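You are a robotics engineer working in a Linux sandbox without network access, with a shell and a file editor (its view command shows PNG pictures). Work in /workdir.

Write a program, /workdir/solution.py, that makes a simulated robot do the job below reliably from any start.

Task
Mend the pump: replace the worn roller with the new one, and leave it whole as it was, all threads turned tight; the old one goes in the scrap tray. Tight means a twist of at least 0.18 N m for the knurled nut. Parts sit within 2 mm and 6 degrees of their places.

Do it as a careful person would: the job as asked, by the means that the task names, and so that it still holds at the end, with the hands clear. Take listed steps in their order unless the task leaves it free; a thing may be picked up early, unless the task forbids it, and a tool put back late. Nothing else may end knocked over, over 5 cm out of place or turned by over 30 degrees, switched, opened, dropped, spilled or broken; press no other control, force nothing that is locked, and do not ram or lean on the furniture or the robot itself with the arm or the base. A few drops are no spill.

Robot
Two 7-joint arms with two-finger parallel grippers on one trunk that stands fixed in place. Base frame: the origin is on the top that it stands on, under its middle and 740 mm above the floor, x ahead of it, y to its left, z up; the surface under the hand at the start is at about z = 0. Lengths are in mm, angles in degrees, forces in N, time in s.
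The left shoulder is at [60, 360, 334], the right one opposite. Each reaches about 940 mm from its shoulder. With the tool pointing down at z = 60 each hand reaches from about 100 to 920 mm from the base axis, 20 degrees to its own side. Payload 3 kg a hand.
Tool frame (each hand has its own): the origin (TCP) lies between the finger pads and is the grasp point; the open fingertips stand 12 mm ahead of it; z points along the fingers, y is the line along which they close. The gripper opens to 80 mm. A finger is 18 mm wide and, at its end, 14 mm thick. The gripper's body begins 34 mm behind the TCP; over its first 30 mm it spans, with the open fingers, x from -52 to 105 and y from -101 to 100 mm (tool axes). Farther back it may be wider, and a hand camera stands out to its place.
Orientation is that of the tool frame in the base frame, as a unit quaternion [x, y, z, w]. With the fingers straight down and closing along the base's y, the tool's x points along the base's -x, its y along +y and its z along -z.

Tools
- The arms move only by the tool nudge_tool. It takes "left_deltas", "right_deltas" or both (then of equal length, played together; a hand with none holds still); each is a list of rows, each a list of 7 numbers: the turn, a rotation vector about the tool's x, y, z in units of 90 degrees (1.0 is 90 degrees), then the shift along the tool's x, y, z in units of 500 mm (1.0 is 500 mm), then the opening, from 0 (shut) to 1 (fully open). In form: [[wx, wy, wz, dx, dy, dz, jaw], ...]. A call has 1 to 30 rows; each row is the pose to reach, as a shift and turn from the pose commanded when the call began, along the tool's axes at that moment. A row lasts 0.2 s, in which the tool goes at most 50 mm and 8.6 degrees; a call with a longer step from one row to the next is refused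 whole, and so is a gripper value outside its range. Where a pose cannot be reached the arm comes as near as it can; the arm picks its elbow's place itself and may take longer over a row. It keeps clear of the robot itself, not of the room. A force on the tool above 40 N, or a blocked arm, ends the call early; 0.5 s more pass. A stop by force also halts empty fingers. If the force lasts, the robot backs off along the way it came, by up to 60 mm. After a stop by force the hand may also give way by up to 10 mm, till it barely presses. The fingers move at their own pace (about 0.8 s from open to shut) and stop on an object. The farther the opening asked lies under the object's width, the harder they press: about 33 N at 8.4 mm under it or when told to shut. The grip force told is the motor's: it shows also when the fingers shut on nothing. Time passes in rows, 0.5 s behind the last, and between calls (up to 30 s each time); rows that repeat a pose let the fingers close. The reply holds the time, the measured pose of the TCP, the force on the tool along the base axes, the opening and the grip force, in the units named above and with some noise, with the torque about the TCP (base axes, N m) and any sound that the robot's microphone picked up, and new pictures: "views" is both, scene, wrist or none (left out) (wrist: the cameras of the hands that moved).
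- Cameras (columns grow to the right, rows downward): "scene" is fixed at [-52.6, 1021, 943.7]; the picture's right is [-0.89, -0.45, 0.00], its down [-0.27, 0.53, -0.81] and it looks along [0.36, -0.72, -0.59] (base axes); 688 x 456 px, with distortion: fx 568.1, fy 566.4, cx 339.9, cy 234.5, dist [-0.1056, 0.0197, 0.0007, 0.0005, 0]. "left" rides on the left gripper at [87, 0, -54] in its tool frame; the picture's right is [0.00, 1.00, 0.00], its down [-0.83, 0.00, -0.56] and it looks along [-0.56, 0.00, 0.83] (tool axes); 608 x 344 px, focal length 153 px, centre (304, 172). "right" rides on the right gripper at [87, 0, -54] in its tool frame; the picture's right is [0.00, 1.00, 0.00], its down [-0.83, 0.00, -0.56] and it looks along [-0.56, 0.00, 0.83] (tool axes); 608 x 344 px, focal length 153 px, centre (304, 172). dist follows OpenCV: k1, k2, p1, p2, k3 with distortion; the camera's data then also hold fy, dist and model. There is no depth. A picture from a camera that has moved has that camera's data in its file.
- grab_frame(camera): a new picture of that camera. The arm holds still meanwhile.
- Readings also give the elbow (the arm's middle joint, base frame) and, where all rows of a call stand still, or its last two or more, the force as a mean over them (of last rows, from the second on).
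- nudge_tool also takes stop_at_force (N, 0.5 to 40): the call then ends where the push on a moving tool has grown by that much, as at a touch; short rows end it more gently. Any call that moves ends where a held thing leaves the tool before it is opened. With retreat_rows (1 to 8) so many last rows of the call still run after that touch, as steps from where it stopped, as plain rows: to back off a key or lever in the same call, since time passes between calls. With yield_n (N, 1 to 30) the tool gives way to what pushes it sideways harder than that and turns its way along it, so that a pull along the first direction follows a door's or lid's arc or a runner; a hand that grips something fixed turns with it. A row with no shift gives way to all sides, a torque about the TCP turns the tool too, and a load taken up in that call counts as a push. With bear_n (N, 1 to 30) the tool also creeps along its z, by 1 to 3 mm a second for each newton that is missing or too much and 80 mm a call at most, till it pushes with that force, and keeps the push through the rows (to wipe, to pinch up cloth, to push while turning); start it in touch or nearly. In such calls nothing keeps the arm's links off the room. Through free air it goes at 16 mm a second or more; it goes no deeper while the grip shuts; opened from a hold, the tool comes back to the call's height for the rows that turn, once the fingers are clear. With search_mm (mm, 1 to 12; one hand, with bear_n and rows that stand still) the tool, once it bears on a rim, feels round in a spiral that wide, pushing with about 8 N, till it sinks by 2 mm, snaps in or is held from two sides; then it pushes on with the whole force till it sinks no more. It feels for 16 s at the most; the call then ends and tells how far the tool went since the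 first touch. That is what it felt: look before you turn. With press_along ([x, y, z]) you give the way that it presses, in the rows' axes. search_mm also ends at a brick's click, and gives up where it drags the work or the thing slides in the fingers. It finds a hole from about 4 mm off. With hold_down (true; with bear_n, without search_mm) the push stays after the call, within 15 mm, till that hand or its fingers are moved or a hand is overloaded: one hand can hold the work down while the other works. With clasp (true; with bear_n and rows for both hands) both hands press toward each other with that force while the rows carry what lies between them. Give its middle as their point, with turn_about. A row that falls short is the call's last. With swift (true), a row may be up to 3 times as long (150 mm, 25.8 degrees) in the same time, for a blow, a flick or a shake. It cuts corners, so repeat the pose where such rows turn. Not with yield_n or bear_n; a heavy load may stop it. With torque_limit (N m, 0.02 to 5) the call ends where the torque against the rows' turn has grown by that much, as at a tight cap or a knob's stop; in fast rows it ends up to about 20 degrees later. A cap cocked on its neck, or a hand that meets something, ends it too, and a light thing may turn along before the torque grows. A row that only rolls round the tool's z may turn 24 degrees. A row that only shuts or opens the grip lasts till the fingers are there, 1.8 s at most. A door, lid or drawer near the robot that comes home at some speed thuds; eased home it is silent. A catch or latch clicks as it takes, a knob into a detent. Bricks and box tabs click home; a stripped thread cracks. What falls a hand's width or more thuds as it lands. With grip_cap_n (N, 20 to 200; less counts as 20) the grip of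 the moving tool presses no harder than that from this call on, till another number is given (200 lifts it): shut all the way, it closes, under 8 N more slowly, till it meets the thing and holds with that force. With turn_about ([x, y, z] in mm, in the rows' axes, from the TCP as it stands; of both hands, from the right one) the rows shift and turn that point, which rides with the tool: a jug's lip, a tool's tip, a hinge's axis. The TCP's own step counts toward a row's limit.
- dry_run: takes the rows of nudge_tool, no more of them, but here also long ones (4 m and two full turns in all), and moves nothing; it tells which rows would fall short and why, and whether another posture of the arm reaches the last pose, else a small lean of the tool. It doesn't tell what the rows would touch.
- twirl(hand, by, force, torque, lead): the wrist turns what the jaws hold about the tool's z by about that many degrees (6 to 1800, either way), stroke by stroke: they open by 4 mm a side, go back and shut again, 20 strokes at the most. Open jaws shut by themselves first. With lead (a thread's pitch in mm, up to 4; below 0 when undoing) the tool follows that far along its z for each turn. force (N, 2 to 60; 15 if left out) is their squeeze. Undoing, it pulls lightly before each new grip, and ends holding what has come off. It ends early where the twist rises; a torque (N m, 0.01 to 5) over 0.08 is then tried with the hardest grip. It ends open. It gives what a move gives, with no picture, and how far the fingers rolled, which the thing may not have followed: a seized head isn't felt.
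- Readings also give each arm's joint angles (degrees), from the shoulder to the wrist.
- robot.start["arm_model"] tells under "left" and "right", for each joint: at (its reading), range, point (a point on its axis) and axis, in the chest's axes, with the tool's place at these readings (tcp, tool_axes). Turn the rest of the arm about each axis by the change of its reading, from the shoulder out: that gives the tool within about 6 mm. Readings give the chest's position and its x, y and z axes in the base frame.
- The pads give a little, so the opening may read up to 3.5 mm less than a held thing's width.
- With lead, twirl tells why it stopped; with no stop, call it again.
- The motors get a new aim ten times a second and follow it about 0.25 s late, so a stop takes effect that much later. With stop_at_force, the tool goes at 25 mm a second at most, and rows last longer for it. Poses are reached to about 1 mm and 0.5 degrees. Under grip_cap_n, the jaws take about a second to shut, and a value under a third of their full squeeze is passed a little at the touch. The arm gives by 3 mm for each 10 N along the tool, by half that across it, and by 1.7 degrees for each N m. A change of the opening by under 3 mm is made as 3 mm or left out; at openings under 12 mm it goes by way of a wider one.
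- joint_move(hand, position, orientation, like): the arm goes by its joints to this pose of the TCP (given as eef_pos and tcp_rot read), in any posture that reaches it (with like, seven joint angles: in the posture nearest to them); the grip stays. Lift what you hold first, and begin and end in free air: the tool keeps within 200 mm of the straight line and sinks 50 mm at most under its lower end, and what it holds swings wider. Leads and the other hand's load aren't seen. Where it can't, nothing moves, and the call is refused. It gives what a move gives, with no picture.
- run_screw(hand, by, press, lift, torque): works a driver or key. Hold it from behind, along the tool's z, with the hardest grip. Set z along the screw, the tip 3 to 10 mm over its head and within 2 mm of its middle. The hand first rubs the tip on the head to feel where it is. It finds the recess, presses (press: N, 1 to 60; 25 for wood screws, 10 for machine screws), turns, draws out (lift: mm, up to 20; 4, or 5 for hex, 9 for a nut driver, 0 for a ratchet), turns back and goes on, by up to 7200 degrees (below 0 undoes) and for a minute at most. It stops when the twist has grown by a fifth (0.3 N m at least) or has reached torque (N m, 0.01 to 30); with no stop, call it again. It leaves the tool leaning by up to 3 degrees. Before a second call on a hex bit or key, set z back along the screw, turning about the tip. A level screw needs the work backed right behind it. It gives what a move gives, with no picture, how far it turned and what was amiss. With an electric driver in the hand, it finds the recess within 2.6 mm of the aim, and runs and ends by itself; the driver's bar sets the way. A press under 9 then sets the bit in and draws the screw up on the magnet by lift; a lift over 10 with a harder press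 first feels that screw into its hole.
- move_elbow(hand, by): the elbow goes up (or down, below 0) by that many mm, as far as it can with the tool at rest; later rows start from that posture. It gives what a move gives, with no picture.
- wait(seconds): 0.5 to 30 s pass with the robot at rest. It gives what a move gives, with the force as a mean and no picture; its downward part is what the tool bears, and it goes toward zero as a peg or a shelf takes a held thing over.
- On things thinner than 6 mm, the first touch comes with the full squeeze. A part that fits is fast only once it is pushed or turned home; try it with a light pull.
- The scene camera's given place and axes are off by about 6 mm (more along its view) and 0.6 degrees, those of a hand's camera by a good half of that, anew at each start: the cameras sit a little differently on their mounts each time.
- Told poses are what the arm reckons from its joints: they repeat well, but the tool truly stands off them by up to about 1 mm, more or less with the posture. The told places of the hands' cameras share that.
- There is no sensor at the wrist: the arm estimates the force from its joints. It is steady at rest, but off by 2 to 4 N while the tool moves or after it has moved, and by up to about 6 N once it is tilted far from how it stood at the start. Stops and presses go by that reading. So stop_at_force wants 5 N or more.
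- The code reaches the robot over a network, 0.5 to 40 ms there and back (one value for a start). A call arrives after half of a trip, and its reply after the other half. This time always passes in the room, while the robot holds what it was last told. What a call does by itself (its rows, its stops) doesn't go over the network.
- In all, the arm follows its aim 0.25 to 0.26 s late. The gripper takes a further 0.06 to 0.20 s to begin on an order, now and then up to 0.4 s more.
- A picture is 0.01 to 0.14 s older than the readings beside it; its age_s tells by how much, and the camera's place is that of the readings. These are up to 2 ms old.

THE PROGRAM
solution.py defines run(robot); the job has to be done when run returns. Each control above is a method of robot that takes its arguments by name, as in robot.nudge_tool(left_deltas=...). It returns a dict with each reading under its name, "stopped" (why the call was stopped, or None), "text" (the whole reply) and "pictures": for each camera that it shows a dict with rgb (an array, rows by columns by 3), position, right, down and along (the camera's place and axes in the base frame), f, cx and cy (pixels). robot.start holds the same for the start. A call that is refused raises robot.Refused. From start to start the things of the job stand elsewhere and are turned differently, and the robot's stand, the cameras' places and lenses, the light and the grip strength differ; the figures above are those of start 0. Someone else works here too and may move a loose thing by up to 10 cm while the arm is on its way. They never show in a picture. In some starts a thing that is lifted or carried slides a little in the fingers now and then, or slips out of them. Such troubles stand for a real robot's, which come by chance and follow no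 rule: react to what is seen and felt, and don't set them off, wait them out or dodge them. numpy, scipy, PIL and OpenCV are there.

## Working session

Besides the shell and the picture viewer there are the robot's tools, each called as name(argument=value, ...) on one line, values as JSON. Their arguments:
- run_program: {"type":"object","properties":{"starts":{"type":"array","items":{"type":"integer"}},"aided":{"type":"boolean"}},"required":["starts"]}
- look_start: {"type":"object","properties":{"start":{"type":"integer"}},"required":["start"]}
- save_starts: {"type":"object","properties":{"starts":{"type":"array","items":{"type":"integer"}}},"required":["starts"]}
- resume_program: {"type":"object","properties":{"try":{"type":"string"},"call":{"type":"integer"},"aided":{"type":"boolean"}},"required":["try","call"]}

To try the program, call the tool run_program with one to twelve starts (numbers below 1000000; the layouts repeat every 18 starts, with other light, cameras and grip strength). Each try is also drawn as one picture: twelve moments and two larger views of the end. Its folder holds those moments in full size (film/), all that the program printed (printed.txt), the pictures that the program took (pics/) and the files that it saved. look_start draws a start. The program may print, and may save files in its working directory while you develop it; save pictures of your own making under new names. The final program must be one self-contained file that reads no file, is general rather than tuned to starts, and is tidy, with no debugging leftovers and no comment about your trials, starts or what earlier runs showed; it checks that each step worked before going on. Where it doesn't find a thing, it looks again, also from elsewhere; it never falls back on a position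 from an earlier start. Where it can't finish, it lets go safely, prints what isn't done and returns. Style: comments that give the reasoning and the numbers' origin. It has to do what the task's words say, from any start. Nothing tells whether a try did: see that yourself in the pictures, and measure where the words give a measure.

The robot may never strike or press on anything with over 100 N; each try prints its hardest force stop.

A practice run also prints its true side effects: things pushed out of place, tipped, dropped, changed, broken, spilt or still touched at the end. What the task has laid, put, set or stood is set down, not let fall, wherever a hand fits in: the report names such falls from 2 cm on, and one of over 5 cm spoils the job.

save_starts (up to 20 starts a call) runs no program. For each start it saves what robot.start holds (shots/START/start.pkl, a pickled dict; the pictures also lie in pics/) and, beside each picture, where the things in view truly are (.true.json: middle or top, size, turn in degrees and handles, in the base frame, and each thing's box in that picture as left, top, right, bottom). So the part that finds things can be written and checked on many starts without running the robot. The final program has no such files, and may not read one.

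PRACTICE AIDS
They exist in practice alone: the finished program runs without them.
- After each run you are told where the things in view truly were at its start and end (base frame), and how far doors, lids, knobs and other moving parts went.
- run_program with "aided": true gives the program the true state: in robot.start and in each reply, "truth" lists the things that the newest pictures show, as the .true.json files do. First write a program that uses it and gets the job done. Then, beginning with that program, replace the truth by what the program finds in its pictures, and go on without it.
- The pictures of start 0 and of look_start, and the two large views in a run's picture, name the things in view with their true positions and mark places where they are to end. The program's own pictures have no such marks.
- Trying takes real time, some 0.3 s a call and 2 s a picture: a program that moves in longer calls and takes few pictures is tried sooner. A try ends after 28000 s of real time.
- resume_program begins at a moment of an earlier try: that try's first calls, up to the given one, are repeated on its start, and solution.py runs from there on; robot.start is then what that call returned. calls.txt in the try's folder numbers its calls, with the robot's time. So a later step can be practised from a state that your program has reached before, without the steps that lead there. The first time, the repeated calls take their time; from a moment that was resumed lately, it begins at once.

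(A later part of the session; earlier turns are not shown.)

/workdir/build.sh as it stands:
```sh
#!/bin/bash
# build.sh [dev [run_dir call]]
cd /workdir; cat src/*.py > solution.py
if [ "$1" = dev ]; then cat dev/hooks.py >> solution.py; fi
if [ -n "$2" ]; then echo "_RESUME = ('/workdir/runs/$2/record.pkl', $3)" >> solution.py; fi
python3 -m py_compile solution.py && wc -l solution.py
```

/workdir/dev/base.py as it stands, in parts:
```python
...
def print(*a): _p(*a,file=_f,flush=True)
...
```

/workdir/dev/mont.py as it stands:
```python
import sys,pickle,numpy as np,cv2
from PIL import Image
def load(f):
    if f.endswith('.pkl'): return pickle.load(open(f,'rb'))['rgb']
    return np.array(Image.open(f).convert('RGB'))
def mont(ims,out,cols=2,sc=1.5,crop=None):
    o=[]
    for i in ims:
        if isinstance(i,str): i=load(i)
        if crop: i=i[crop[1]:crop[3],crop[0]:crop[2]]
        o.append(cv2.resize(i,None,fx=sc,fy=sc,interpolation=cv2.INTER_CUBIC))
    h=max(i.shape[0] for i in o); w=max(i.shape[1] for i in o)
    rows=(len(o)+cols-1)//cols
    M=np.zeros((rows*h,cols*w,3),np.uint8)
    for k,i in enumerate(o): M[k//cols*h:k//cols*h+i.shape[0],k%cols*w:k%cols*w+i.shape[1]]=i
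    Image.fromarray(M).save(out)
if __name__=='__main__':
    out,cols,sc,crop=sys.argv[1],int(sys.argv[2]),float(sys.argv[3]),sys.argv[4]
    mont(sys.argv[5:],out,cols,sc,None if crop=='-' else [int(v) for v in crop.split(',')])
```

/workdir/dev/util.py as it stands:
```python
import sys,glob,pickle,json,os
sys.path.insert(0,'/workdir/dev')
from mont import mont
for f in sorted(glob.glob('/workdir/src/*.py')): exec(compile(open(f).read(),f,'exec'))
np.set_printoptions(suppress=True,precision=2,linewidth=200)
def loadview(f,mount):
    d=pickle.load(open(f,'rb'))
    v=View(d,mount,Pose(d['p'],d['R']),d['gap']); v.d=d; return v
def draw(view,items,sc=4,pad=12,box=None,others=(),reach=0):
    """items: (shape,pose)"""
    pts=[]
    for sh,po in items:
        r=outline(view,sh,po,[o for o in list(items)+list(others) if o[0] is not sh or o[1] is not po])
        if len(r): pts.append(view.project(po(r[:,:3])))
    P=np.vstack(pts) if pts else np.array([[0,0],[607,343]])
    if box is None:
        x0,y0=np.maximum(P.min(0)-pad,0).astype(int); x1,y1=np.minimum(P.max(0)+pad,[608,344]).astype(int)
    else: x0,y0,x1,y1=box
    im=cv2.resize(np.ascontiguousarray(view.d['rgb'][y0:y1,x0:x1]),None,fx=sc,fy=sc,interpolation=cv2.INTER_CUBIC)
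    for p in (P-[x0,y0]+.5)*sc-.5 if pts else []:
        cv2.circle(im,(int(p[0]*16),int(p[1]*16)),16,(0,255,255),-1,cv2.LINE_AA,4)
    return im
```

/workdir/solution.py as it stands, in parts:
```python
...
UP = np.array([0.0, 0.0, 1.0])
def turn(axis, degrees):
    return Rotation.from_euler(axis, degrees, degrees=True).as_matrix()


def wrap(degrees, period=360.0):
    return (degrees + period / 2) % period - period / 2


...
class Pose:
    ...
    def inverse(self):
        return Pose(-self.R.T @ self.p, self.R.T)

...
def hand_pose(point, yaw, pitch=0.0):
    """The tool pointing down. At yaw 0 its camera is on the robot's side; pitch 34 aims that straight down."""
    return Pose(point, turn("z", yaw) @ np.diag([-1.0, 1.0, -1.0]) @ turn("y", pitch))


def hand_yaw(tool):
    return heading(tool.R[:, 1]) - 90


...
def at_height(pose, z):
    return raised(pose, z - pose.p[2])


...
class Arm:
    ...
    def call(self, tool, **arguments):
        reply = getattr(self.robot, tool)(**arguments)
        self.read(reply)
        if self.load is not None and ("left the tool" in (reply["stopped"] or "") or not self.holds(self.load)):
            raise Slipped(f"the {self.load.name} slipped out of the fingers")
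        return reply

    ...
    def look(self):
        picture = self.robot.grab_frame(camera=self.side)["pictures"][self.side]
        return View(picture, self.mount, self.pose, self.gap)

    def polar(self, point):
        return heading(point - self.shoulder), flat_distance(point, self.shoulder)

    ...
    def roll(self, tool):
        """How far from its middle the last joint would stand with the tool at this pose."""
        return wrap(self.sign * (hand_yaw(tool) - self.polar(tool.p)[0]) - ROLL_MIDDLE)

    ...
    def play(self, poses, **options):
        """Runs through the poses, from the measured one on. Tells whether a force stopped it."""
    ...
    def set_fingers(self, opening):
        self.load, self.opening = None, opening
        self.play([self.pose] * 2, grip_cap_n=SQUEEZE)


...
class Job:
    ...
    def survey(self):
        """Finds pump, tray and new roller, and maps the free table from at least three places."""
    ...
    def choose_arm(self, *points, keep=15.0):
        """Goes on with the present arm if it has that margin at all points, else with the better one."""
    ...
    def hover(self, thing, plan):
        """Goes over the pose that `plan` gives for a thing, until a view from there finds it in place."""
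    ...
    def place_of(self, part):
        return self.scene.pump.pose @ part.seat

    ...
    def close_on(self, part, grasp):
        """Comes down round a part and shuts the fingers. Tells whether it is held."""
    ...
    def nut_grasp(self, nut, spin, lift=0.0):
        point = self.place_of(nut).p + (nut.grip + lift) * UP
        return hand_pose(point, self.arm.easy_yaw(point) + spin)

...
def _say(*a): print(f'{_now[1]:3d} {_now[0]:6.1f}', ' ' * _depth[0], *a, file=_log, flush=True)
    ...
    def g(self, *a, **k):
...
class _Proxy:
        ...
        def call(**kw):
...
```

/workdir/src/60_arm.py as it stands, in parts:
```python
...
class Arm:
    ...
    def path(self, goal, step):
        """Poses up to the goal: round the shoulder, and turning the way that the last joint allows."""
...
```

```bash
cd /workdir; cat > dev/lg <<'E'
#!/bin/bash
# lg run start from to [width] : compact log lines by call number
awk -v a=$3 -v b=$4 '$1>=a && $1<=b' /workdir/runs/$1_start$2/log.txt | grep -v " T " | sed -E 's/ +/ /g; s/\[ /[/g; s/nudge //; s/ \((left|right) hand\)//; s/hand out of reach, approached as far as the arm can: row [0-9]+/SHORT/; s/the force on the tool changed by as much as was asked.*/TOUCH/; s/\(the readings are from.*//' | cut -c1-${5:-170}
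E
chmod +x dev/lg; dev/lg 011 20 296 309; grep " T " runs/011_start20/log.txt | awk '{print $1,$2,$0}' | sed -E 's/^([0-9]+ [0-9.]+).*media pump (\[[^]]*\] [-0-9.]+).*/\1 \2/' | awk '{k=$3$4$6; if(k!=p)print; p=k}' | cut -c1-80; grep -n "leaflet" -o runs/011_start20/printed.txt | head -1; echo; grep -E "limit at|free_spot \[|= calibrate|pick_up|park" runs/011_start18/log.txt | sed -E 's/ +/ /g' | cut -c1-200; python3 -c "
import pickle; d=pickle.load(open('shots/14/start.pkl','rb'))['arm_model']
for s in d: print(s,d[s])" | cut -c1-1500
```

```text
296 807.2 . r 2 [176. 187.2 179.9] y-176.6 t0.4 F [0.9 0. 0.9] Tz -0.09 g 41.6/0 q [83 120 -66 -64] 
297 809.5 . r 9 stop=8.0 [175.3 187.6 137.5] y-177.1 t0.4 F [0.7 0.1 0.5] Tz 0.01 g 41.6/0 q [78 120 -69 -63] 
298 810.4 . r 2 [175.6 188.4 137.6] y-177.1 t0.3 F [-0.6 -1.2 0.9] Tz -0.03 g 41.6/0 q [78 120 -70 -63] 
299 811.4 . r 2 [175.6 188.6 138.6] y-176.6 t0.4 F [-0.3 -0.4 1. ] Tz -0.12 g 41.6/0 q [78 120 -70 -63] 
300 812.3 . r 2 [175.6 187.7 137.7] y-177.1 t0.5 F [0.1 -0.4 1. ] Tz -0.15 g 41.6/0 q [78 120 -70 -63] 
301 813.6 . r 2 [175.6 187.9 137.7] y-177.1 t0.4 F [-0.3 0.7 1.3] Tz -0.07 g 25.1/38 q [78 120 -70 -63] 
301 813.6 = close_on True
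302 879.3 . twirl r 0 by=1800 forc=30 lead=1.0 torq=0.3 [174.9 188. 133.2] y-7.9 t0.2 F [0. -0.7 0.1] Tz 0.00 g 39.8/0 q [22 125 -13 95] fingers rolled: 1090.0 | strokes:
303 966.0 . twirl r 0 by=1800 forc=30 lead=1.0 torq=0.3 [175.3 187.6 146.8] y-109.5 t0.6 F [1. 0.3 -0.1] Tz -0.06 g 79.8/0 q [62 122 -44 -143] stopped: TOUCH
304 967.3 . r 2 [175.3 187.6 146.6] y-109.5 t0.6 F [0.8 0.2 -0.1] Tz -0.03 g 41.9/0 q [62 122 -44 -143] 
305 968.6 . r 4 [175.3 187.2 180.1] y-109.5 t0.6 F [0.4 -1. -0.5] Tz -0.12 g 41.9/0 q [67 122 -40 -146] 
306 969.9 . move_ r 0 by=300 [174.8 187.6 180.2] y-109.4 t0.7 F [-0.1 -1.2 -0.5] Tz -0.03 g 41.9/0 q [39 124 -16 -162] 
306 969.9 height_error knurled nut 1
306 969.9 hover pump 
307 974.5 . r 20 [175.3 187.8 179.6] y-263.7 t0.6 F [0. -1.4 1.5] Tz -0.07 g 41.9/0 q [20 125 -8 -12] 
308 976.6 . r 8 [175.4 187.7 180. ] y42.5 t0.4 F [1. -0.3 0.4] Tz -0.07 g 41.9/0 q [14 125 -6 40] 
309 976.6 = follow pump view309 ([217.8 139.5 2.0 y-46.9 t0.2] 0.22)
309 976.6 = search pump view309 True [229.3 162.3 -0.7 y-59.7 t0.3]
7 12.3 [220.0, 139.0, 65.0] -47.0
309 976.6 [229.0, 162.0, 65.0] -59.0

 0 0.0 park <<run_path>.Arm object at 0x7f64e2f9c050>
 30 35.5 = calibrate left [2.86, -0.27, 0.89, 0.1, 0.19, -0.01] [277.6 132.3 0.1 y-38.1 t0.1] 0.86
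 30 35.5 park <<run_path>.Arm object at 0x7f64e2ebe120>
 53 72.5 = calibrate right [1.2, -0.54, -2.83, 0.01, -0.14, -0.09] [277.9 132.3 -0.2 y-38.0 t0.2] 0.83
 71 269.9 = free_spot [320.0 340.0 14.0 y24.6 t0.0]
 98 502.4 = free_spot [380.0 -40.0 14.0 y-60.0 t0.0]
115 533.3 = free_spot [220.0 -20.0 22.0 y-130.2 t0.0]
136 563.8 = free_spot [440.0 240.0 22.0 y12.7 t0.0]
144 582.0 park <<run_path>.Arm object at 0x7f64e2f9c050>
173 635.4 pick_up new roller
210 683.3 pick_up roller plate
239 725.5 pick_up bridge
249 740.0 . nudge l 8 stop=8.0 [221. -20. 37.2] y-130.5 t0.1 F [-0.8 -3.5 0.5] Tz -0.18 g 44.9/0 q [ 9 151 -16 -52] stopped in row 7 (left hand): the force on the tool passed its limit at 40 N (the re
left {'at': [-25.91, -30.77, 1.36, 151.23, 0.81, 59.51, -25.14], 'range': [[-164.0, 164.0], [-99.0, 99.0], [-164.0, 164.0], [6.0, 174.0], [-164.0, 164.0], [-33.0, 179.0], [-209.0, 119.0]], 'point': [[60.0, 360.0, 0.0], [60.0, 360.0, 0.0], [-85.4, 289.4, 271.6], [-20.8, 318.6, 313.7], [317.2, 475.9, 190.2], [317.2, 475.9, 190.2], [396.9, 513.4, 83.2]], 'axis': [[0.0, 0.0, -1.0], [-0.4369, 0.8995, 0.0], [0.4602, 0.2235, -0.8592], [-0.4184, 0.9082, 0.0122], [-0.7803, -0.3663, 0.507], [-0.425, 0.9052, -0.0001], [-0.0004, -0.0001, 1.0]], 'slides': [False, False, False, False, False, False, False], 'tcp': [396.9, 513.4, -16.8], 'tool_axes': [[-1.0, -0.0002, -0.0004], [-0.0002, 1.0, 0.0001], [0.0004, 0.0001, -1.0]]}
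right {'at': [36.14, 11.98, 4.3, 100.93, -0.93, 67.1, 40.72], 'range': [[-164.0, 164.0], [-99.0, 99.0], [-164.0, 164.0], [6.0, 174.0], [-164.0, 164.0], [-33.0, 179.0], [-209.0, 119.0]], 'point': [[60.0, -360.0, 0.0], [60.0, -360.0, 0.0], [113.0, -321.3, 309.2], [174.3, -268.9, 292.1], [467.7, -18.2, 218.8], [467.7, -18.2, 218.8], [534.4, 39.3, 111.9]], 'axis': [[0.0, 0.0, 1.0], [-0.5898, 0.8076, 0.0], [0.1677, 0.1224, 0.9782], [-0.6473, 0.7621, 0.0156], [0.6983, 0.6011, -0.3887], [-0.6521, 0.7581, 0.0007], [-0.0001, 0.0008, -1.0]], 'slides': [False, False, False, False, False, False, False], 'tcp': [534.4, 39.4, 11.9], 'tool_axes': [[-1.0, 0.0004, 0.0001], [0.0004, 1.0, 0.0008], [-0.0001, 0.0008, -1.0]]}
```

View /workdir/runs/011_start20/film.png

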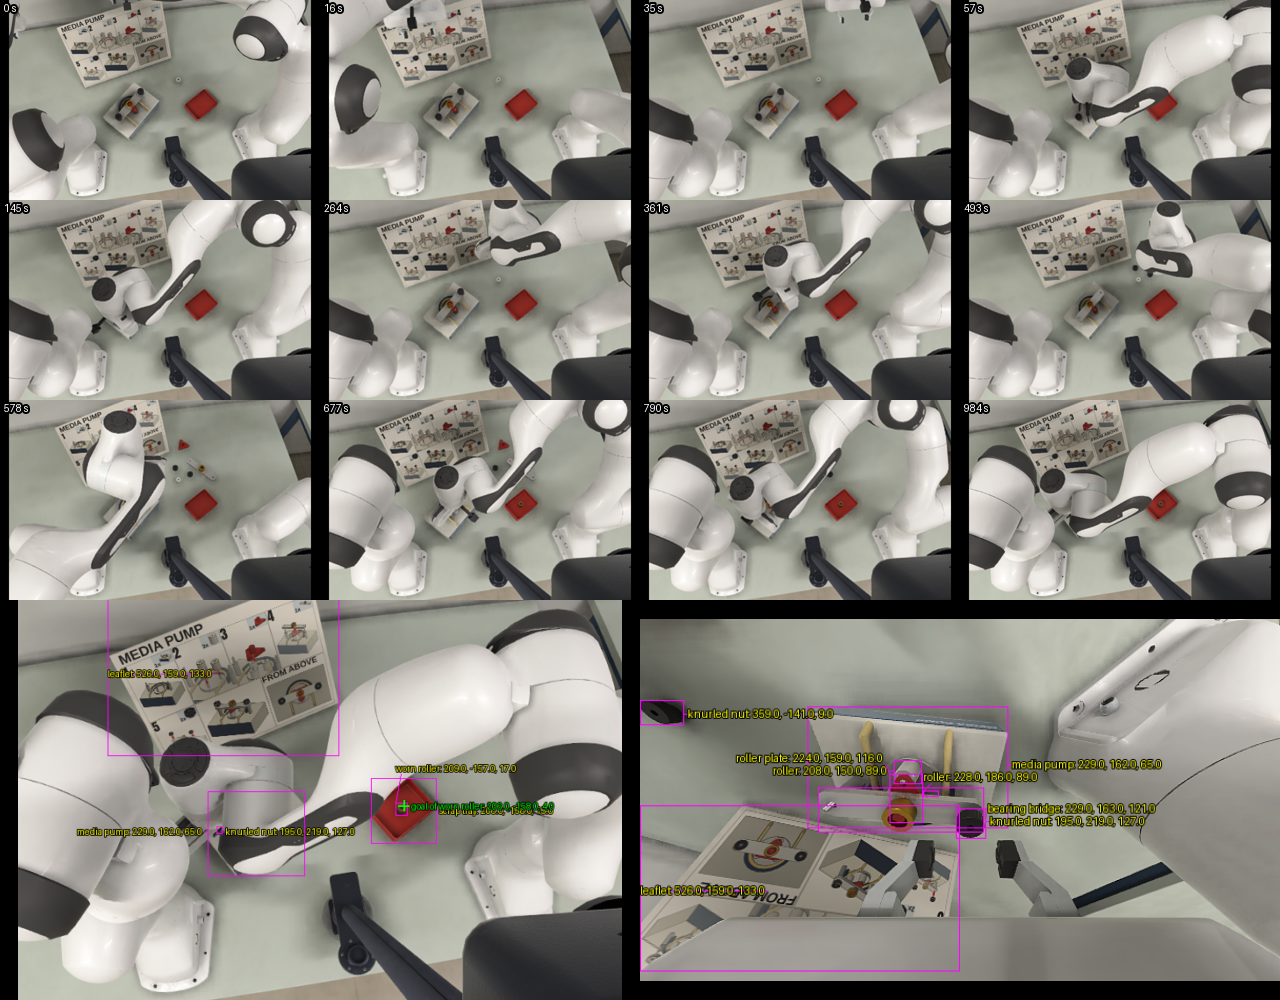

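```bash
cd /workdir; cat >> dev/util.py <<'E'
def load_record(path):
    out=[]
    with open(path,'rb') as f:
        while True:
            try: n,k,r=pickle.load(f)
            except (EOFError,pickle.UnpicklingError): return out
            out.append((n,k,r))
def rec(run,start): return load_record(f'/workdir/runs/{run}_start{start}/record.pkl')
def rgb_of(r): return [cv2.imdecode(p['rgb'],-1) for p in r['pictures'].values()][0]
E
cat > /tmp/t.py <<'E'
import sys; sys.path.insert(0,'/workdir/dev')
from util import *
R=rec('011',20); print(R[303][2]['text'][-700:])
for s in (18,20,21,23,25,27,28,31,33,34):
    R=rec('011',s); last={}; out=[]
    for i,(n,k,r) in enumerate(R):
        for t in r.get('truth') or []:
            if t['name'] in('leaflet','scrap tray') and 'centre' in t or (t['name']=='roller' and t['centre'][2]<30):
                c=np.array(t['centre'])
                if t['name'] in last and np.linalg.norm((c-last[t['name']][0])[:2])>2: out.append(f"{t['name']} {last[t['name']][1]}->{i} {c-last[t['name']][0]}")
                last[t['name']]=(c,i)
    print(s,out)
E
python3 /tmp/t.py; dev/lg 011 18 239 249 150; dev/lg 011 20 60 82 150 | grep -v follow
```

```text
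[0.47, -0.07, -0.03]
left_finger_gap: 35.2
left_grasp_force: 0.0
left_joint angles: [-80.3, -28.8, 14.8, 133.2, 7.3, 75.0, -24.0]
left_elbow: [67.1, 275.0, 648.9]
right_eef_pos: [175.3, 187.6, 146.8]
right_tcp_rot: [0.817, 0.577, -0.005, -0.002]
right_ft_force: [1.0, 0.3, -0.1]
right_torque: [-0.1, 0.08, -0.06]
right_finger_gap: 79.8
right_grasp_force: 0.0
right_joint angles: [17.5, 36.7, 62.3, 122.2, -44.1, 48.5, -143.3]
right_elbow: [247.1, -224.0, 565.1]
chest position: [-0.1, 0.1, 334.0]
chest axes: [[1.0, 0.0, 0.0], [0.0, 1.0, 0.0], [0.0, 0.0, 1.0]]
stopped: the force on the tool changed by as much as was asked; the commanded pose is now the measured one
fingers rolled: 730.0
strokes: 5
18 []
20 ['leaflet 126->127 [15.  5.  0.]', 'leaflet 127->128 [3. 2. 0.]']
21 ['leaflet 96->97 [18.  0.  0.]', 'leaflet 97->98 [ 4. -1.  0.]']
23 []
25 []
27 []
28 []
31 ['roller 158->159 [-88.  20.   0.]']
33 ['leaflet 110->111 [4. 0. 0.]']
34 []
239 725.5 = follow pump view239 ([277.5 132.0 0.4 y-38.2 t0.0] 0.83)
239 725.5 = height_error (0.17 0.82)
239 725.5 pick_up bridge
240 726.8 . l 2 [278.4 131.4 179.8] y-68.1 t0.5 F [-0.8 -2.1 -1. ] Tz -0.38 g 44.9/0 q [13 170 9 -28] 
240 726.8 hover bridge 
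241 729.1 . l 9 [219.3 -19.9 180.7] y-130.3 t0.1 F [-1.1 -2.9 1.3] Tz -0.23 g 44.9/0 q [17 153 4 -66] 
242 729.1 = follow scrap tray view242 ([223.5 -208.9 0.0 y170.8 t0.0] 0.67)
242 729.1 = follow bridge view242 ([220.1 -19.7 0.0 y-39.8 t0.0] 0.78)
243 730.1 . l 2 [220. -19.3 179.5] y-129.8 t0.5 F [-1.2 -3.3 1.3] Tz -0.36 g 44.9/0 q [16 154 5 -66] 
244 735.3 . l 12 stop=8.0 [220.5 -20. 62.4] y-129.9 t0.1 F [0.3 -2.4 0.9] Tz -0.29 g 44.9/0 q [12 153 -12 -54] 
245 735.3 = follow bridge view245 ([220.4 -19.4 0.0 y-40.2 t0.0] 0.91)
245 735.3 close_on bridge [220.4 -19.4 22.0 y49.8 t0.0]
246 736.3 . l 2 [220.6 -19.9 62.5] y-129.8 t0.1 F [0.2 -2.4 1. ] Tz -0.29 g 44.9/0 q [12 153 -12 -54] 
247 737.2 . l 2 [220. -18.6 62.5] y-130.3 t0.1 F [0. -3. 0.6] Tz -0.33 g 44.9/0 q [12 153 -12 -54] 
248 738.2 . l 2 [220.8 -19.5 61.4] y-130.3 t0.1 F [0.1 -2.2 1. ] Tz -0.30 g 44.9/0 q [12 153 -12 -54] 
249 740.0 . l 8 stop=8.0 [221. -20. 37.2] y-130.5 t0.1 F [-0.8 -3.5 0.5] Tz -0.18 g 44.9/0 q [9 151 -16 -52] stopped in row 7: the force on the tool p
 60 273.0 . r 2 [400.8 -80.5 19.4] y24.7 t0.1 F [0.2 -0.4 0.2] Tz 0.18 g 41.4/0 q [12 145 -25 33] 
 61 274.3 . r 4 [400.3 -81.1 54.6] y24.7 t0.1 F [1.6 0.5 0. ] Tz -0.14 g 41.4/0 q [18 147 -20 29] 
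 61 274.3 = lay_down True
 61 274.3 unscrew knurled nut 2
 62 275.2 . r 2 [400.4 -81. 54.5] y24.7 t0.1 F [1.5 0.7 0. ] Tz -0.14 g 41.4/0 q [18 147 -20 29] 
 62 275.2 hover pump 
 63 277.2 . r 7 [400.1 -81.2 180.2] y24.7 t0.1 F [0.8 0.6 0.1] Tz -0.11 g 41.4/0 q [28 148 3 12] 
 64 279.1 . r 7 [264. 91.4 179.8] y50.6 t0.0 F [1.2 -0.8 -0.8] Tz -0.12 g 41.4/0 q [40 138 -7 20] 
 65 279.1 close_on knurled nut 2 [264.8 91.5 130.2 y-129.4 t0.0]
 66 280.1 . r 2 [265.4 91.2 179.5] y50.6 t0.0 F [0.4 -1.2 -0.3] Tz -0.17 g 41.4/0 q [40 138 -7 20] 
 67 281.0 . r 2 [265.4 91.2 179.5] y50.6 t0.0 F [0.3 -1.2 -0.4] Tz -0.16 g 41.4/0 q [40 138 -7 20] 
 68 281.9 . r 2 [264.6 92.5 180.6] y50.6 t0.0 F [1.1 -1.1 0.4] Tz -0.07 g 41.4/0 q [40 138 -7 20] 
 69 284.6 . r 11 stop=8.0 [264.4 90.8 129.7] y50.6 t0.0 F [1.3 0.7 1.1] Tz 0.12 g 41.4/0 q [36 138 -16 26] 
 70 285.6 . r 2 [265.2 92. 130.1] y50.6 t0.0 F [1.2 0.1 0. ] Tz -0.06 g 41.4/0 q [36 138 -16 26] 
 71 286.5 . r 2 [265.2 92. 130.1] y50.6 t0.0 F [1.2 0. 0.1] Tz -0.07 g 41.4/0 q [36 138 -16 26] 
 72 287.4 . r 2 [265. 90.9 130.4] y50.6 t0.0 F [0.7 0.4 0.1] Tz 0.06 g 41.4/0 q [36 138 -16 26] 
 73 288.7 . r 2 [264.9 90.9 130.4] y50.6 t0.1 F [0.2 0.8 0. ] Tz -0.02 g 25.1/38 q [36 138 -16 26] 
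 73 288.7 = close_on True
 74 361.1 . twirl r 0 by=-1800 forc=30 lead=-1.0 [265.8 90.3 136.1] y-68.2 t0.7 F [0.1 -0.3 0.8] Tz -0.01 g 38.6/0 q [72 135 -52 -191] fingers rolled:
 75 435.4 . twirl r 0 by=-1800 forc=30 lead=-1.0 [265.5 91. 142.7] y-66.3 t0.6 F [1. -1.3 0.1] Tz -0.12 g 38.6/0 q [73 135 -50 -194] fingers rolled: -
 76 466.7 . twirl r 0 by=-1800 forc=30 lead=-1.0 [266. 90.8 150. ] y-66.2 t0.9 F [0.3 -0.2 -1.1] Tz -0.17 g 24.6/29 q [75 135 -49 -195] fingers rolled
 77 467.6 . r 2 [266. 90.8 149.9] y-66.2 t0.9 F [0.2 -0.3 -1.3] Tz -0.17 g 24.6/38 q [75 135 -49 -195] 
 78 468.3 . r 1 stop=30 [265.7 91.1 151.3] y-66.2 t0.3 F [-0.3 -1.2 -0.6] Tz -0.05 g 24.6/37 q [75 135 -49 -195] 
 79 469.4 . r 3 [265.8 90.8 179.9] y-66.2 t0.3 F [-0.4 -1. -0.7] Tz -0.16 g 24.6/38 q [81 135 -45 -197] 
 80 470.5 . move_ r 0 by=300 [265.7 90.7 179.7] y-66.2 t0.2 F [0.4 1. -1.2] Tz 0.03 g 24.6/38 q [77 136 -33 -205] 
 80 470.5 set_aside knurled nut 2
 80 470.5 free_spot knurled nut 2 [264.8 91.5 116.2] ()
 80 470.5 = free_spot [360.0 -140.0 14.0 y-98.7 t0.0]
 81 475.7 . r 20 [351.5 -80.4 179.3] y-223.6 t0.1 F [-0.8 0.3 -0.3] Tz 0.02 g 24.6/38 q [122 154 -22 -76] 
 82 477.8 . r 8 [359.8 -140.1 179.9] y81.6 t0.2 F [-0.2 0.8 -1. ] Tz -0.09 g 24.6/38 q [132 160 -25 -28] 
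```

```bash
cd /workdir; dev/lg 011 21 92 99 130 | grep -v follow; dev/lg 011 20 123 129 130| grep -v follow;  dev/lg 011 33 107 111 130| grep -v follow; cat > /tmp/t.py <<'E'
import sys; sys.path.insert(0,'/workdir/dev')
from util import *
for s,i in ((21,97),(20,127),(33,111)):
    r=rec('011',s)[i][2]
    for side in ('left','right'): print(s,side,r[side+'_eef_pos'],r[side+'_joint angles'],r[side+'_elbow'])
for s in (18,20,21,22,23,25,27,28,31,32,33,34):
    R=rec('011',s); print(s,'lowest elbow',min((r[d+'_elbow'][2],i) for i,(n,k,r) in enumerate(R) if 'left_elbow' in r for d in ('left','right')), 'max|j3|',max(abs(r[d+'_joint angles'][2]) for i,(n,k,r) in enumerate(R) if 'left_elbow' in r for d in ('left','right')))
E
python3 /tmp/t.py
```

```text
 92 469.9 . l 2 [297.5 102.7 180.4] y-177.3 t0.1 F [-0.3 0. -2. ] Tz -0.06 g 27.7/33 q [14 164 8 -136] 
 93 474.2 . l 19 [500.3 200.5 179.5] y-35.2 t0.1 F [-0.5 0.6 -1.6] Tz -0.01 g 27.7/33 q [13 143 0 -15] 
 94 474.2 = measure_hold True view94 bridge grip-point [0.2 -0.1 0.8] rot [-0.1 -0. -0.2] 0.99
 94 474.2 lay_down bridge [500.0 200.0 0.0 y-124.8 t0.0]
 95 478.9 . l 20 [500. 200.7 180.3] y-191.2 t0.3 F [-1.3 0.9 -1.1] Tz -0.06 g 27.7/33 q [14 143 -1 -171] 
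 96 480.2 . l 4 [499.9 200.4 180.3] y-214.4 t0.3 F [-0.9 -0.1 -2. ] Tz -0.13 g 27.7/33 q [14 143 -1 -194] 
 97 486.6 . l 15 stop=8.0 [499.4 199.5 34.8] y-214.9 t0.3 F [-1.7 0.3 -1.6] Tz -0.08 g 27.7/33 q [11 141 -17 -182] 
 98 488.8 . l 14 stop=6 [499.8 200. 23. ] y-215.4 t0.1 F [-1.1 0.1 -0.6] Tz -0.06 g 27.7/33 q [10 140 -18 -182] stopped in row 9: 
 98 488.8 release bridge
 99 489.9 . l 2 [499.8 200. 23. ] y-215.4 t0.1 F [-0.8 0.4 -0.8] Tz -0.04 g 44.7/0 q [10 140 -18 -182] 
123 541.8 . r 3 [220. 140.8 180.7] y-197.7 t0.2 F [0.5 -0.6 -0.9] Tz -0.10 g 15.0/37 q [118 131 26 -108] 
124 545.0 . r 13 [520.6 -140.6 179.6] y70.8 t0.2 F [0.2 -0.3 0. ] Tz -0.07 g 15.0/38 q [103 132 42 -75] 
125 545.0 = measure_hold True view125 roller plate grip-point [0.4 0.5 -0.8] rot [0.3 -1. -0.4] 0.85
125 545.0 lay_down roller plate [520.0 -140.0 0.0 y-19.1 t0.0]
126 549.0 . r 17 [519.1 -139.1 179.8] y-169.8 t1.1 F [-0.2 0.5 -0.4] Tz -0.14 g 15.0/39 q [120 135 18 -177] 
127 555.4 . r 15 stop=8.0 [519. -140.1 33. ] y-169.3 t1.0 F [1.5 -0.2 1. ] Tz 0.02 g 15.0/38 q [145 131 46 -197] 
128 557.5 . r 14 stop=6 [520.3 -139.2 22. ] y-169.4 t1.0 F [0.4 0.1 1.7] Tz 0.02 g 15.0/38 q [147 130 47 -198] stopped in row 8: T
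128 557.5 release roller plate
129 558.6 . r 2 [520.3 -139.2 22. ] y-169.3 t1.0 F [0.3 -0.1 1.1] Tz 0.03 g 32.0/0 q [147 130 47 -198] 
107 512.9 = measure_hold True view107 bridge grip-point [-1.5 -0.3 0.8] rot [-0.3 -0.3 -0.5] 0.88
107 512.9 lay_down bridge [400.0 -20.0 0.0 y-89.5 t0.0]
108 517.7 . r 20 [401.2 -19.1 179.8] y-203.9 t0.5 F [1. -0.2 0. ] Tz -0.12 g 27.6/42 q [109 140 14 -121] 
109 519.0 . r 4 [400.9 -19.8 179.7] y-180.3 t0.5 F [0.2 0.3 0.2] Tz -0.29 g 27.6/42 q [112 141 12 -143] 
110 525.4 . r 15 stop=8.0 [401.5 -20. 34.6] y-179.8 t0.7 F [0.5 1.5 0. ] Tz -0.19 g 27.6/42 q [144 136 49 -170] 
111 527.5 . r 14 stop=6 [401.8 -19.8 23.2] y-179.9 t0.4 F [-0.8 0.6 3.1] Tz -0.26 g 27.6/42 q [146 135 50 -171] stopped in row 8: 
111 527.5 release bridge
21 left [499.4, 199.5, 34.8] [6.5, 23.9, 10.6, 141.3, -17.2, 15.6, -182.1] [258.8, 322.0, 590.0]
21 right [251.3, -719.5, 419.7] [-14.7, -36.5, -37.8, 132.5, -21.8, 78.5, 2.7] [-83.9, -374.0, 627.2]
20 left [250.7, 719.9, 418.2] [-38.9, -29.0, -19.3, 133.0, -9.6, 75.3, -8.2] [-22.9, 327.9, 648.0]
20 right [519.0, -140.1, 33.0] [-113.6, -34.8, 145.0, 131.0, 45.9, 25.9, -196.8] [198.0, -163.0, 554.9]
33 left [248.2, 719.6, 417.6] [-34.6, -30.3, -23.1, 133.4, -11.5, 75.3, -6.7] [-36.2, 333.1, 645.1]
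33 right [401.8, -19.8, 23.2] [-93.7, -33.9, 145.7, 134.8, 50.5, 24.1, -171.2] [121.1, -131.1, 558.0]
18 lowest elbow (393.1, 142) max|j3| 73.1
20 lowest elbow (440.0, 252) max|j3| 151.4
21 lowest elbow (476.0, 153) max|j3| 132.3
22 lowest elbow (371.9, 42) max|j3| 85.4
23 lowest elbow (539.1, 147) max|j3| 67.5
25 lowest elbow (439.0, 103) max|j3| 147.3
27 lowest elbow (402.0, 125) max|j3| 104.6
28 lowest elbow (470.9, 129) max|j3| 153.6
31 lowest elbow (506.8, 207) max|j3| 60.6
32 lowest elbow (571.9, 9) max|j3| 73.9
33 lowest elbow (519.0, 51) max|j3| 149.9
34 lowest elbow (441.9, 229) max|j3| 115.0
```

```bash
cd /workdir
./build.sh dev; cat >> solution.py <<'E'

def posture(arm, tool):
    az, d = arm.polar(tool((0,0,-207))); r, h = d-88, tool((0,0,-207))[2]-334; D=np.hypot(r,h); a,b=326.6,392.8
    j4=206.76-np.degrees(np.arccos(np.clip((a*a+b*b-D*D)/(2*a*b),-1,1)))
    j2=np.degrees(np.arctan2(r,h)-np.arccos(np.clip((a*a+D*D-b*b)/(2*a*D),-1,1)))-14.63
    return [float(v) for v in (-arm.sign*az,j2,0,j4,0,180-j2-j4,arm.roll(tool)-45)]
def jm(arm,tool):
    like=posture(arm,tool)
    try:
        r=arm.call('joint_move',hand=arm.side,position=tool.p.tolist(),orientation=Rotation.from_matrix(tool.R).as_quat().tolist(),like=like)
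        _say('JM like',np.round(like),'got',np.round(arm.joints))
    except arm.robot.Refused as e: _say('JM refused',e)
def dry(arm,tools):
    rows=[[*Rotation.from_matrix(s.R).as_rotvec(degrees=True)/90,*s.p/500,.5] for s in [arm.pose.inverse()@t for t in tools]]
    return arm.robot.robot.dry_run(**{arm.side+'_deltas':np.array(rows).tolist()})
def _run0(robot):
    job=Job(robot); S=job.scene; L,R=job.arms
    job.survey()
    if abs(S.pump.pose.p[0]-157)<20 and S.pump.pose.p[1]<0:
        for az,d,z in ((62,407,420),(90,400,420),(90,400,720),(120,400,720),(45,400,720)):
            jm(L,hand_pose(L.shoulder+turn('z',az)@(d,0,z),az-45))
            for dirn in (-70,-45,-15):
                out=[]
                for zz in (131,180,240):
                    u=turn('z',dirn)[:,0]; P=lambda dd: hand_pose(L.shoulder+u*dd+zz*UP,dirn+90)
                    if zz==131: jm(R,at_height(P(290),250))
                    ok=[dd for dd in (260,240,225,210,195,180,165) if 'short' not in dry(R,[P(290),P(dd)])['text']]
                    out.append(min(ok,default=None))
                _say('PARK',az,z,'dir',dirn,out)
        _say(dry(R,[P(290)])); _say(dry(R,[P(290),P(100)]))
        return
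    job.choose_arm(*(job.place_of(n).p for n in S.nuts),keep=60); arm=job.arm; nut=S.nuts[1]
    arm.set_fingers(42); jm(arm,at_height(job.nut_grasp(nut,0),250))
    job.hover(S.pump,lambda:job.nut_grasp(nut,0)); g=job.nut_grasp(nut,0,2); job.close_on(nut,g)
    y0=hand_yaw(g)
    def to(a,**k):
        t=hand_pose(g.p,y0+a); r0=arm.play(arm.path(t,45)+[t]*2,**k); r=robot.last
        _say('TQ',a,f'{wrap(hand_yaw(arm.pose)-y0):.1f}',r[arm.side+'_torque'][2],r[arm.side+'_ft_force'][2])
    def regrip(a):
        arm.set_fingers(36); to(a); arm.look(); arm.set_fingers(0)
    for a in (0,-3,-6,-9,-12,-9,-6,-3,0,3,6,10,20,40,60,90): to(a)
    regrip(-90)
    for a in (-60,0,60,90,60,30,0,-30,-60,-70,-80,-90): to(a)
    regrip(90)
    for a in range(85,-91,-5):
        to(a)
        if abs(robot.last[arm.side+'_torque'][2])>.6: break
    arm.set_fingers(36); to(a); arm.look()
_k0=_Proxy.keep
def _k(s,n,kw,r): s.last=r; _k0(s,n,kw,r)
_Proxy.keep=_k
E
sed -i "s/^        self.load, self.opening = None, opening/        self.load, self.opening = None, opening/" solution.py; python3 -m py_compile solution.py
```

```text
1340 solution.py
```

run_program(starts=[9,23,25], aided=true)

```text
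start 9: the program ran to its end; ended at 61 s after 351 calls; force stops 0; side effects: none; picture: runs/012_start9/film.png
truly, at the start (base frame, mm): media pump middle [157.0, -69.0, 65.0], turned -105.0 degrees; roller middle [163.0, -93.0, 89.0], turned -105.0 degrees; roller middle [403.0, 99.0, 13.0], turned 162.0 degrees; roller plate middle [151.0, -68.0, 116.0], turned -105.0 degrees; bearing bridge middle [157.0, -69.0, 121.0], turned -105.0 degrees; knurled nut middle [140.0, -133.0, 126.0], turned -105.0 degrees; worn roller middle [134.0, -63.0, 89.0], turned -105.0 degrees; scrap tray top [393.0, 2.0, 4.0], turned 154.0 degrees; leaflet middle [603.0, 130.0, 133.0], turned -89.0 degrees; scrap tray middle [393.0, 2.0, 15.0], turned 154.0 degrees
truly, at the end (base frame, mm): media pump middle [157.0, -69.0, 65.0], turned -105.0 degrees; roller middle [163.0, -93.0, 89.0], turned -105.0 degrees; roller middle [174.0, -52.0, 89.0], turned -105.0 degrees; roller middle [403.0, 99.0, 13.0], turned 162.0 degrees; roller plate middle [151.0, -68.0, 116.0], turned -105.0 degrees; bearing bridge middle [157.0, -69.0, 121.0], turned -105.0 degrees; knurled nut middle [175.0, -6.0, 126.0], turned -105.0 degrees; knurled nut middle [140.0, -133.0, 126.0], turned -105.0 degrees; worn roller middle [134.0, -63.0, 89.0], turned -105.0 degrees; scrap tray top [393.0, 2.0, 4.0], turned 154.0 degrees; leaflet middle [603.0, 130.0, 133.0], turned -89.0 degrees; scrap tray middle [393.0, 2.0, 15.0], turned 154.0 degrees

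start 23: the program ran to its end; ended at 171 s after 126 calls; force stops 0; side effects: pu nut1 is still touched; picture: runs/012_start23/film.png
truly, at the start (base frame, mm): media pump middle [379.0, 148.0, 65.0], turned -76.0 degrees; roller middle [396.0, 131.0, 89.0], turned -76.0 degrees; roller middle [385.0, 171.0, 89.0], turned -76.0 degrees; roller middle [381.0, -20.0, 13.0], turned 64.0 degrees; roller plate middle [373.0, 147.0, 116.0], turned -76.0 degrees; bearing bridge middle [379.0, 148.0, 121.0], turned -76.0 degrees; knurled nut middle [363.0, 212.0, 126.0], turned -76.0 degrees; knurled nut middle [395.0, 84.0, 126.0], turned -76.0 degrees; worn roller middle [356.0, 142.0, 89.0], turned -76.0 degrees; scrap tray top [260.0, -197.0, 4.0], turned -145.0 degrees; leaflet middle [636.0, -8.0, 133.0], turned -91.0 degrees
truly, at the end (base frame, mm): media pump middle [377.0, 148.0, 65.0], turned -77.0 degrees; roller middle [393.0, 131.0, 89.0], turned -77.0 degrees; roller middle [381.0, -20.0, 13.0], turned 64.0 degrees; roller plate middle [371.0, 146.0, 116.0], turned -77.0 degrees; bearing bridge middle [377.0, 148.0, 121.0], turned -77.0 degrees; knurled nut middle [362.0, 213.0, 126.0], turned -77.0 degrees; knurled nut middle [391.0, 84.0, 126.0], turned -67.0 degrees; worn roller middle [354.0, 143.0, 89.0], turned -77.0 degrees; scrap tray top [260.0, -197.0, 4.0], turned -145.0 degrees; leaflet middle [636.0, -8.0, 133.0], turned -91.0 degrees; scrap tray middle [260.0, -197.0, 15.0], turned -145.0 degrees

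start 25: the program ran to its end; ended at 179 s after 123 calls; force stops 0; side effects: none; picture: runs/012_start25/film.png
truly, at the start (base frame, mm): media pump middle [209.0, 55.0, 65.0], turned -94.0 degrees; roller middle [439.0, 191.0, 13.0], turned 145.0 degrees; roller plate middle [203.0, 55.0, 116.0], turned -94.0 degrees; bearing bridge middle [209.0, 55.0, 121.0], turned -94.0 degrees; knurled nut middle [213.0, 121.0, 126.0], turned -94.0 degrees; knurled nut middle [205.0, -11.0, 126.0], turned -94.0 degrees; worn roller middle [185.0, 56.0, 89.0], turned -94.0 degrees; scrap tray top [379.0, -40.0, 4.0], turned -34.0 degrees; leaflet middle [610.0, 147.0, 133.0], turned -90.0 degrees
truly, at the end (base frame, mm): media pump middle [209.0, 56.0, 65.0], turned -93.0 degrees; roller middle [220.0, 35.0, 89.0], turned -93.0 degrees; roller middle [439.0, 191.0, 13.0], turned 145.0 degrees; roller plate middle [203.0, 56.0, 116.0], turned -93.0 degrees; bearing bridge middle [209.0, 56.0, 121.0], turned -93.0 degrees; knurled nut middle [213.0, 122.0, 126.0], turned -93.0 degrees; knurled nut middle [206.0, -10.0, 126.0], turned -114.0 degrees; worn roller middle [185.0, 57.0, 89.0], turned -93.0 degrees; scrap tray top [379.0, -40.0, 4.0], turned -34.0 degrees; scrap tray middle [379.0, -40.0, 15.0], turned -34.0 degrees; leaflet middle [610.0, 147.0, 133.0], turned -90.0 degrees
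```

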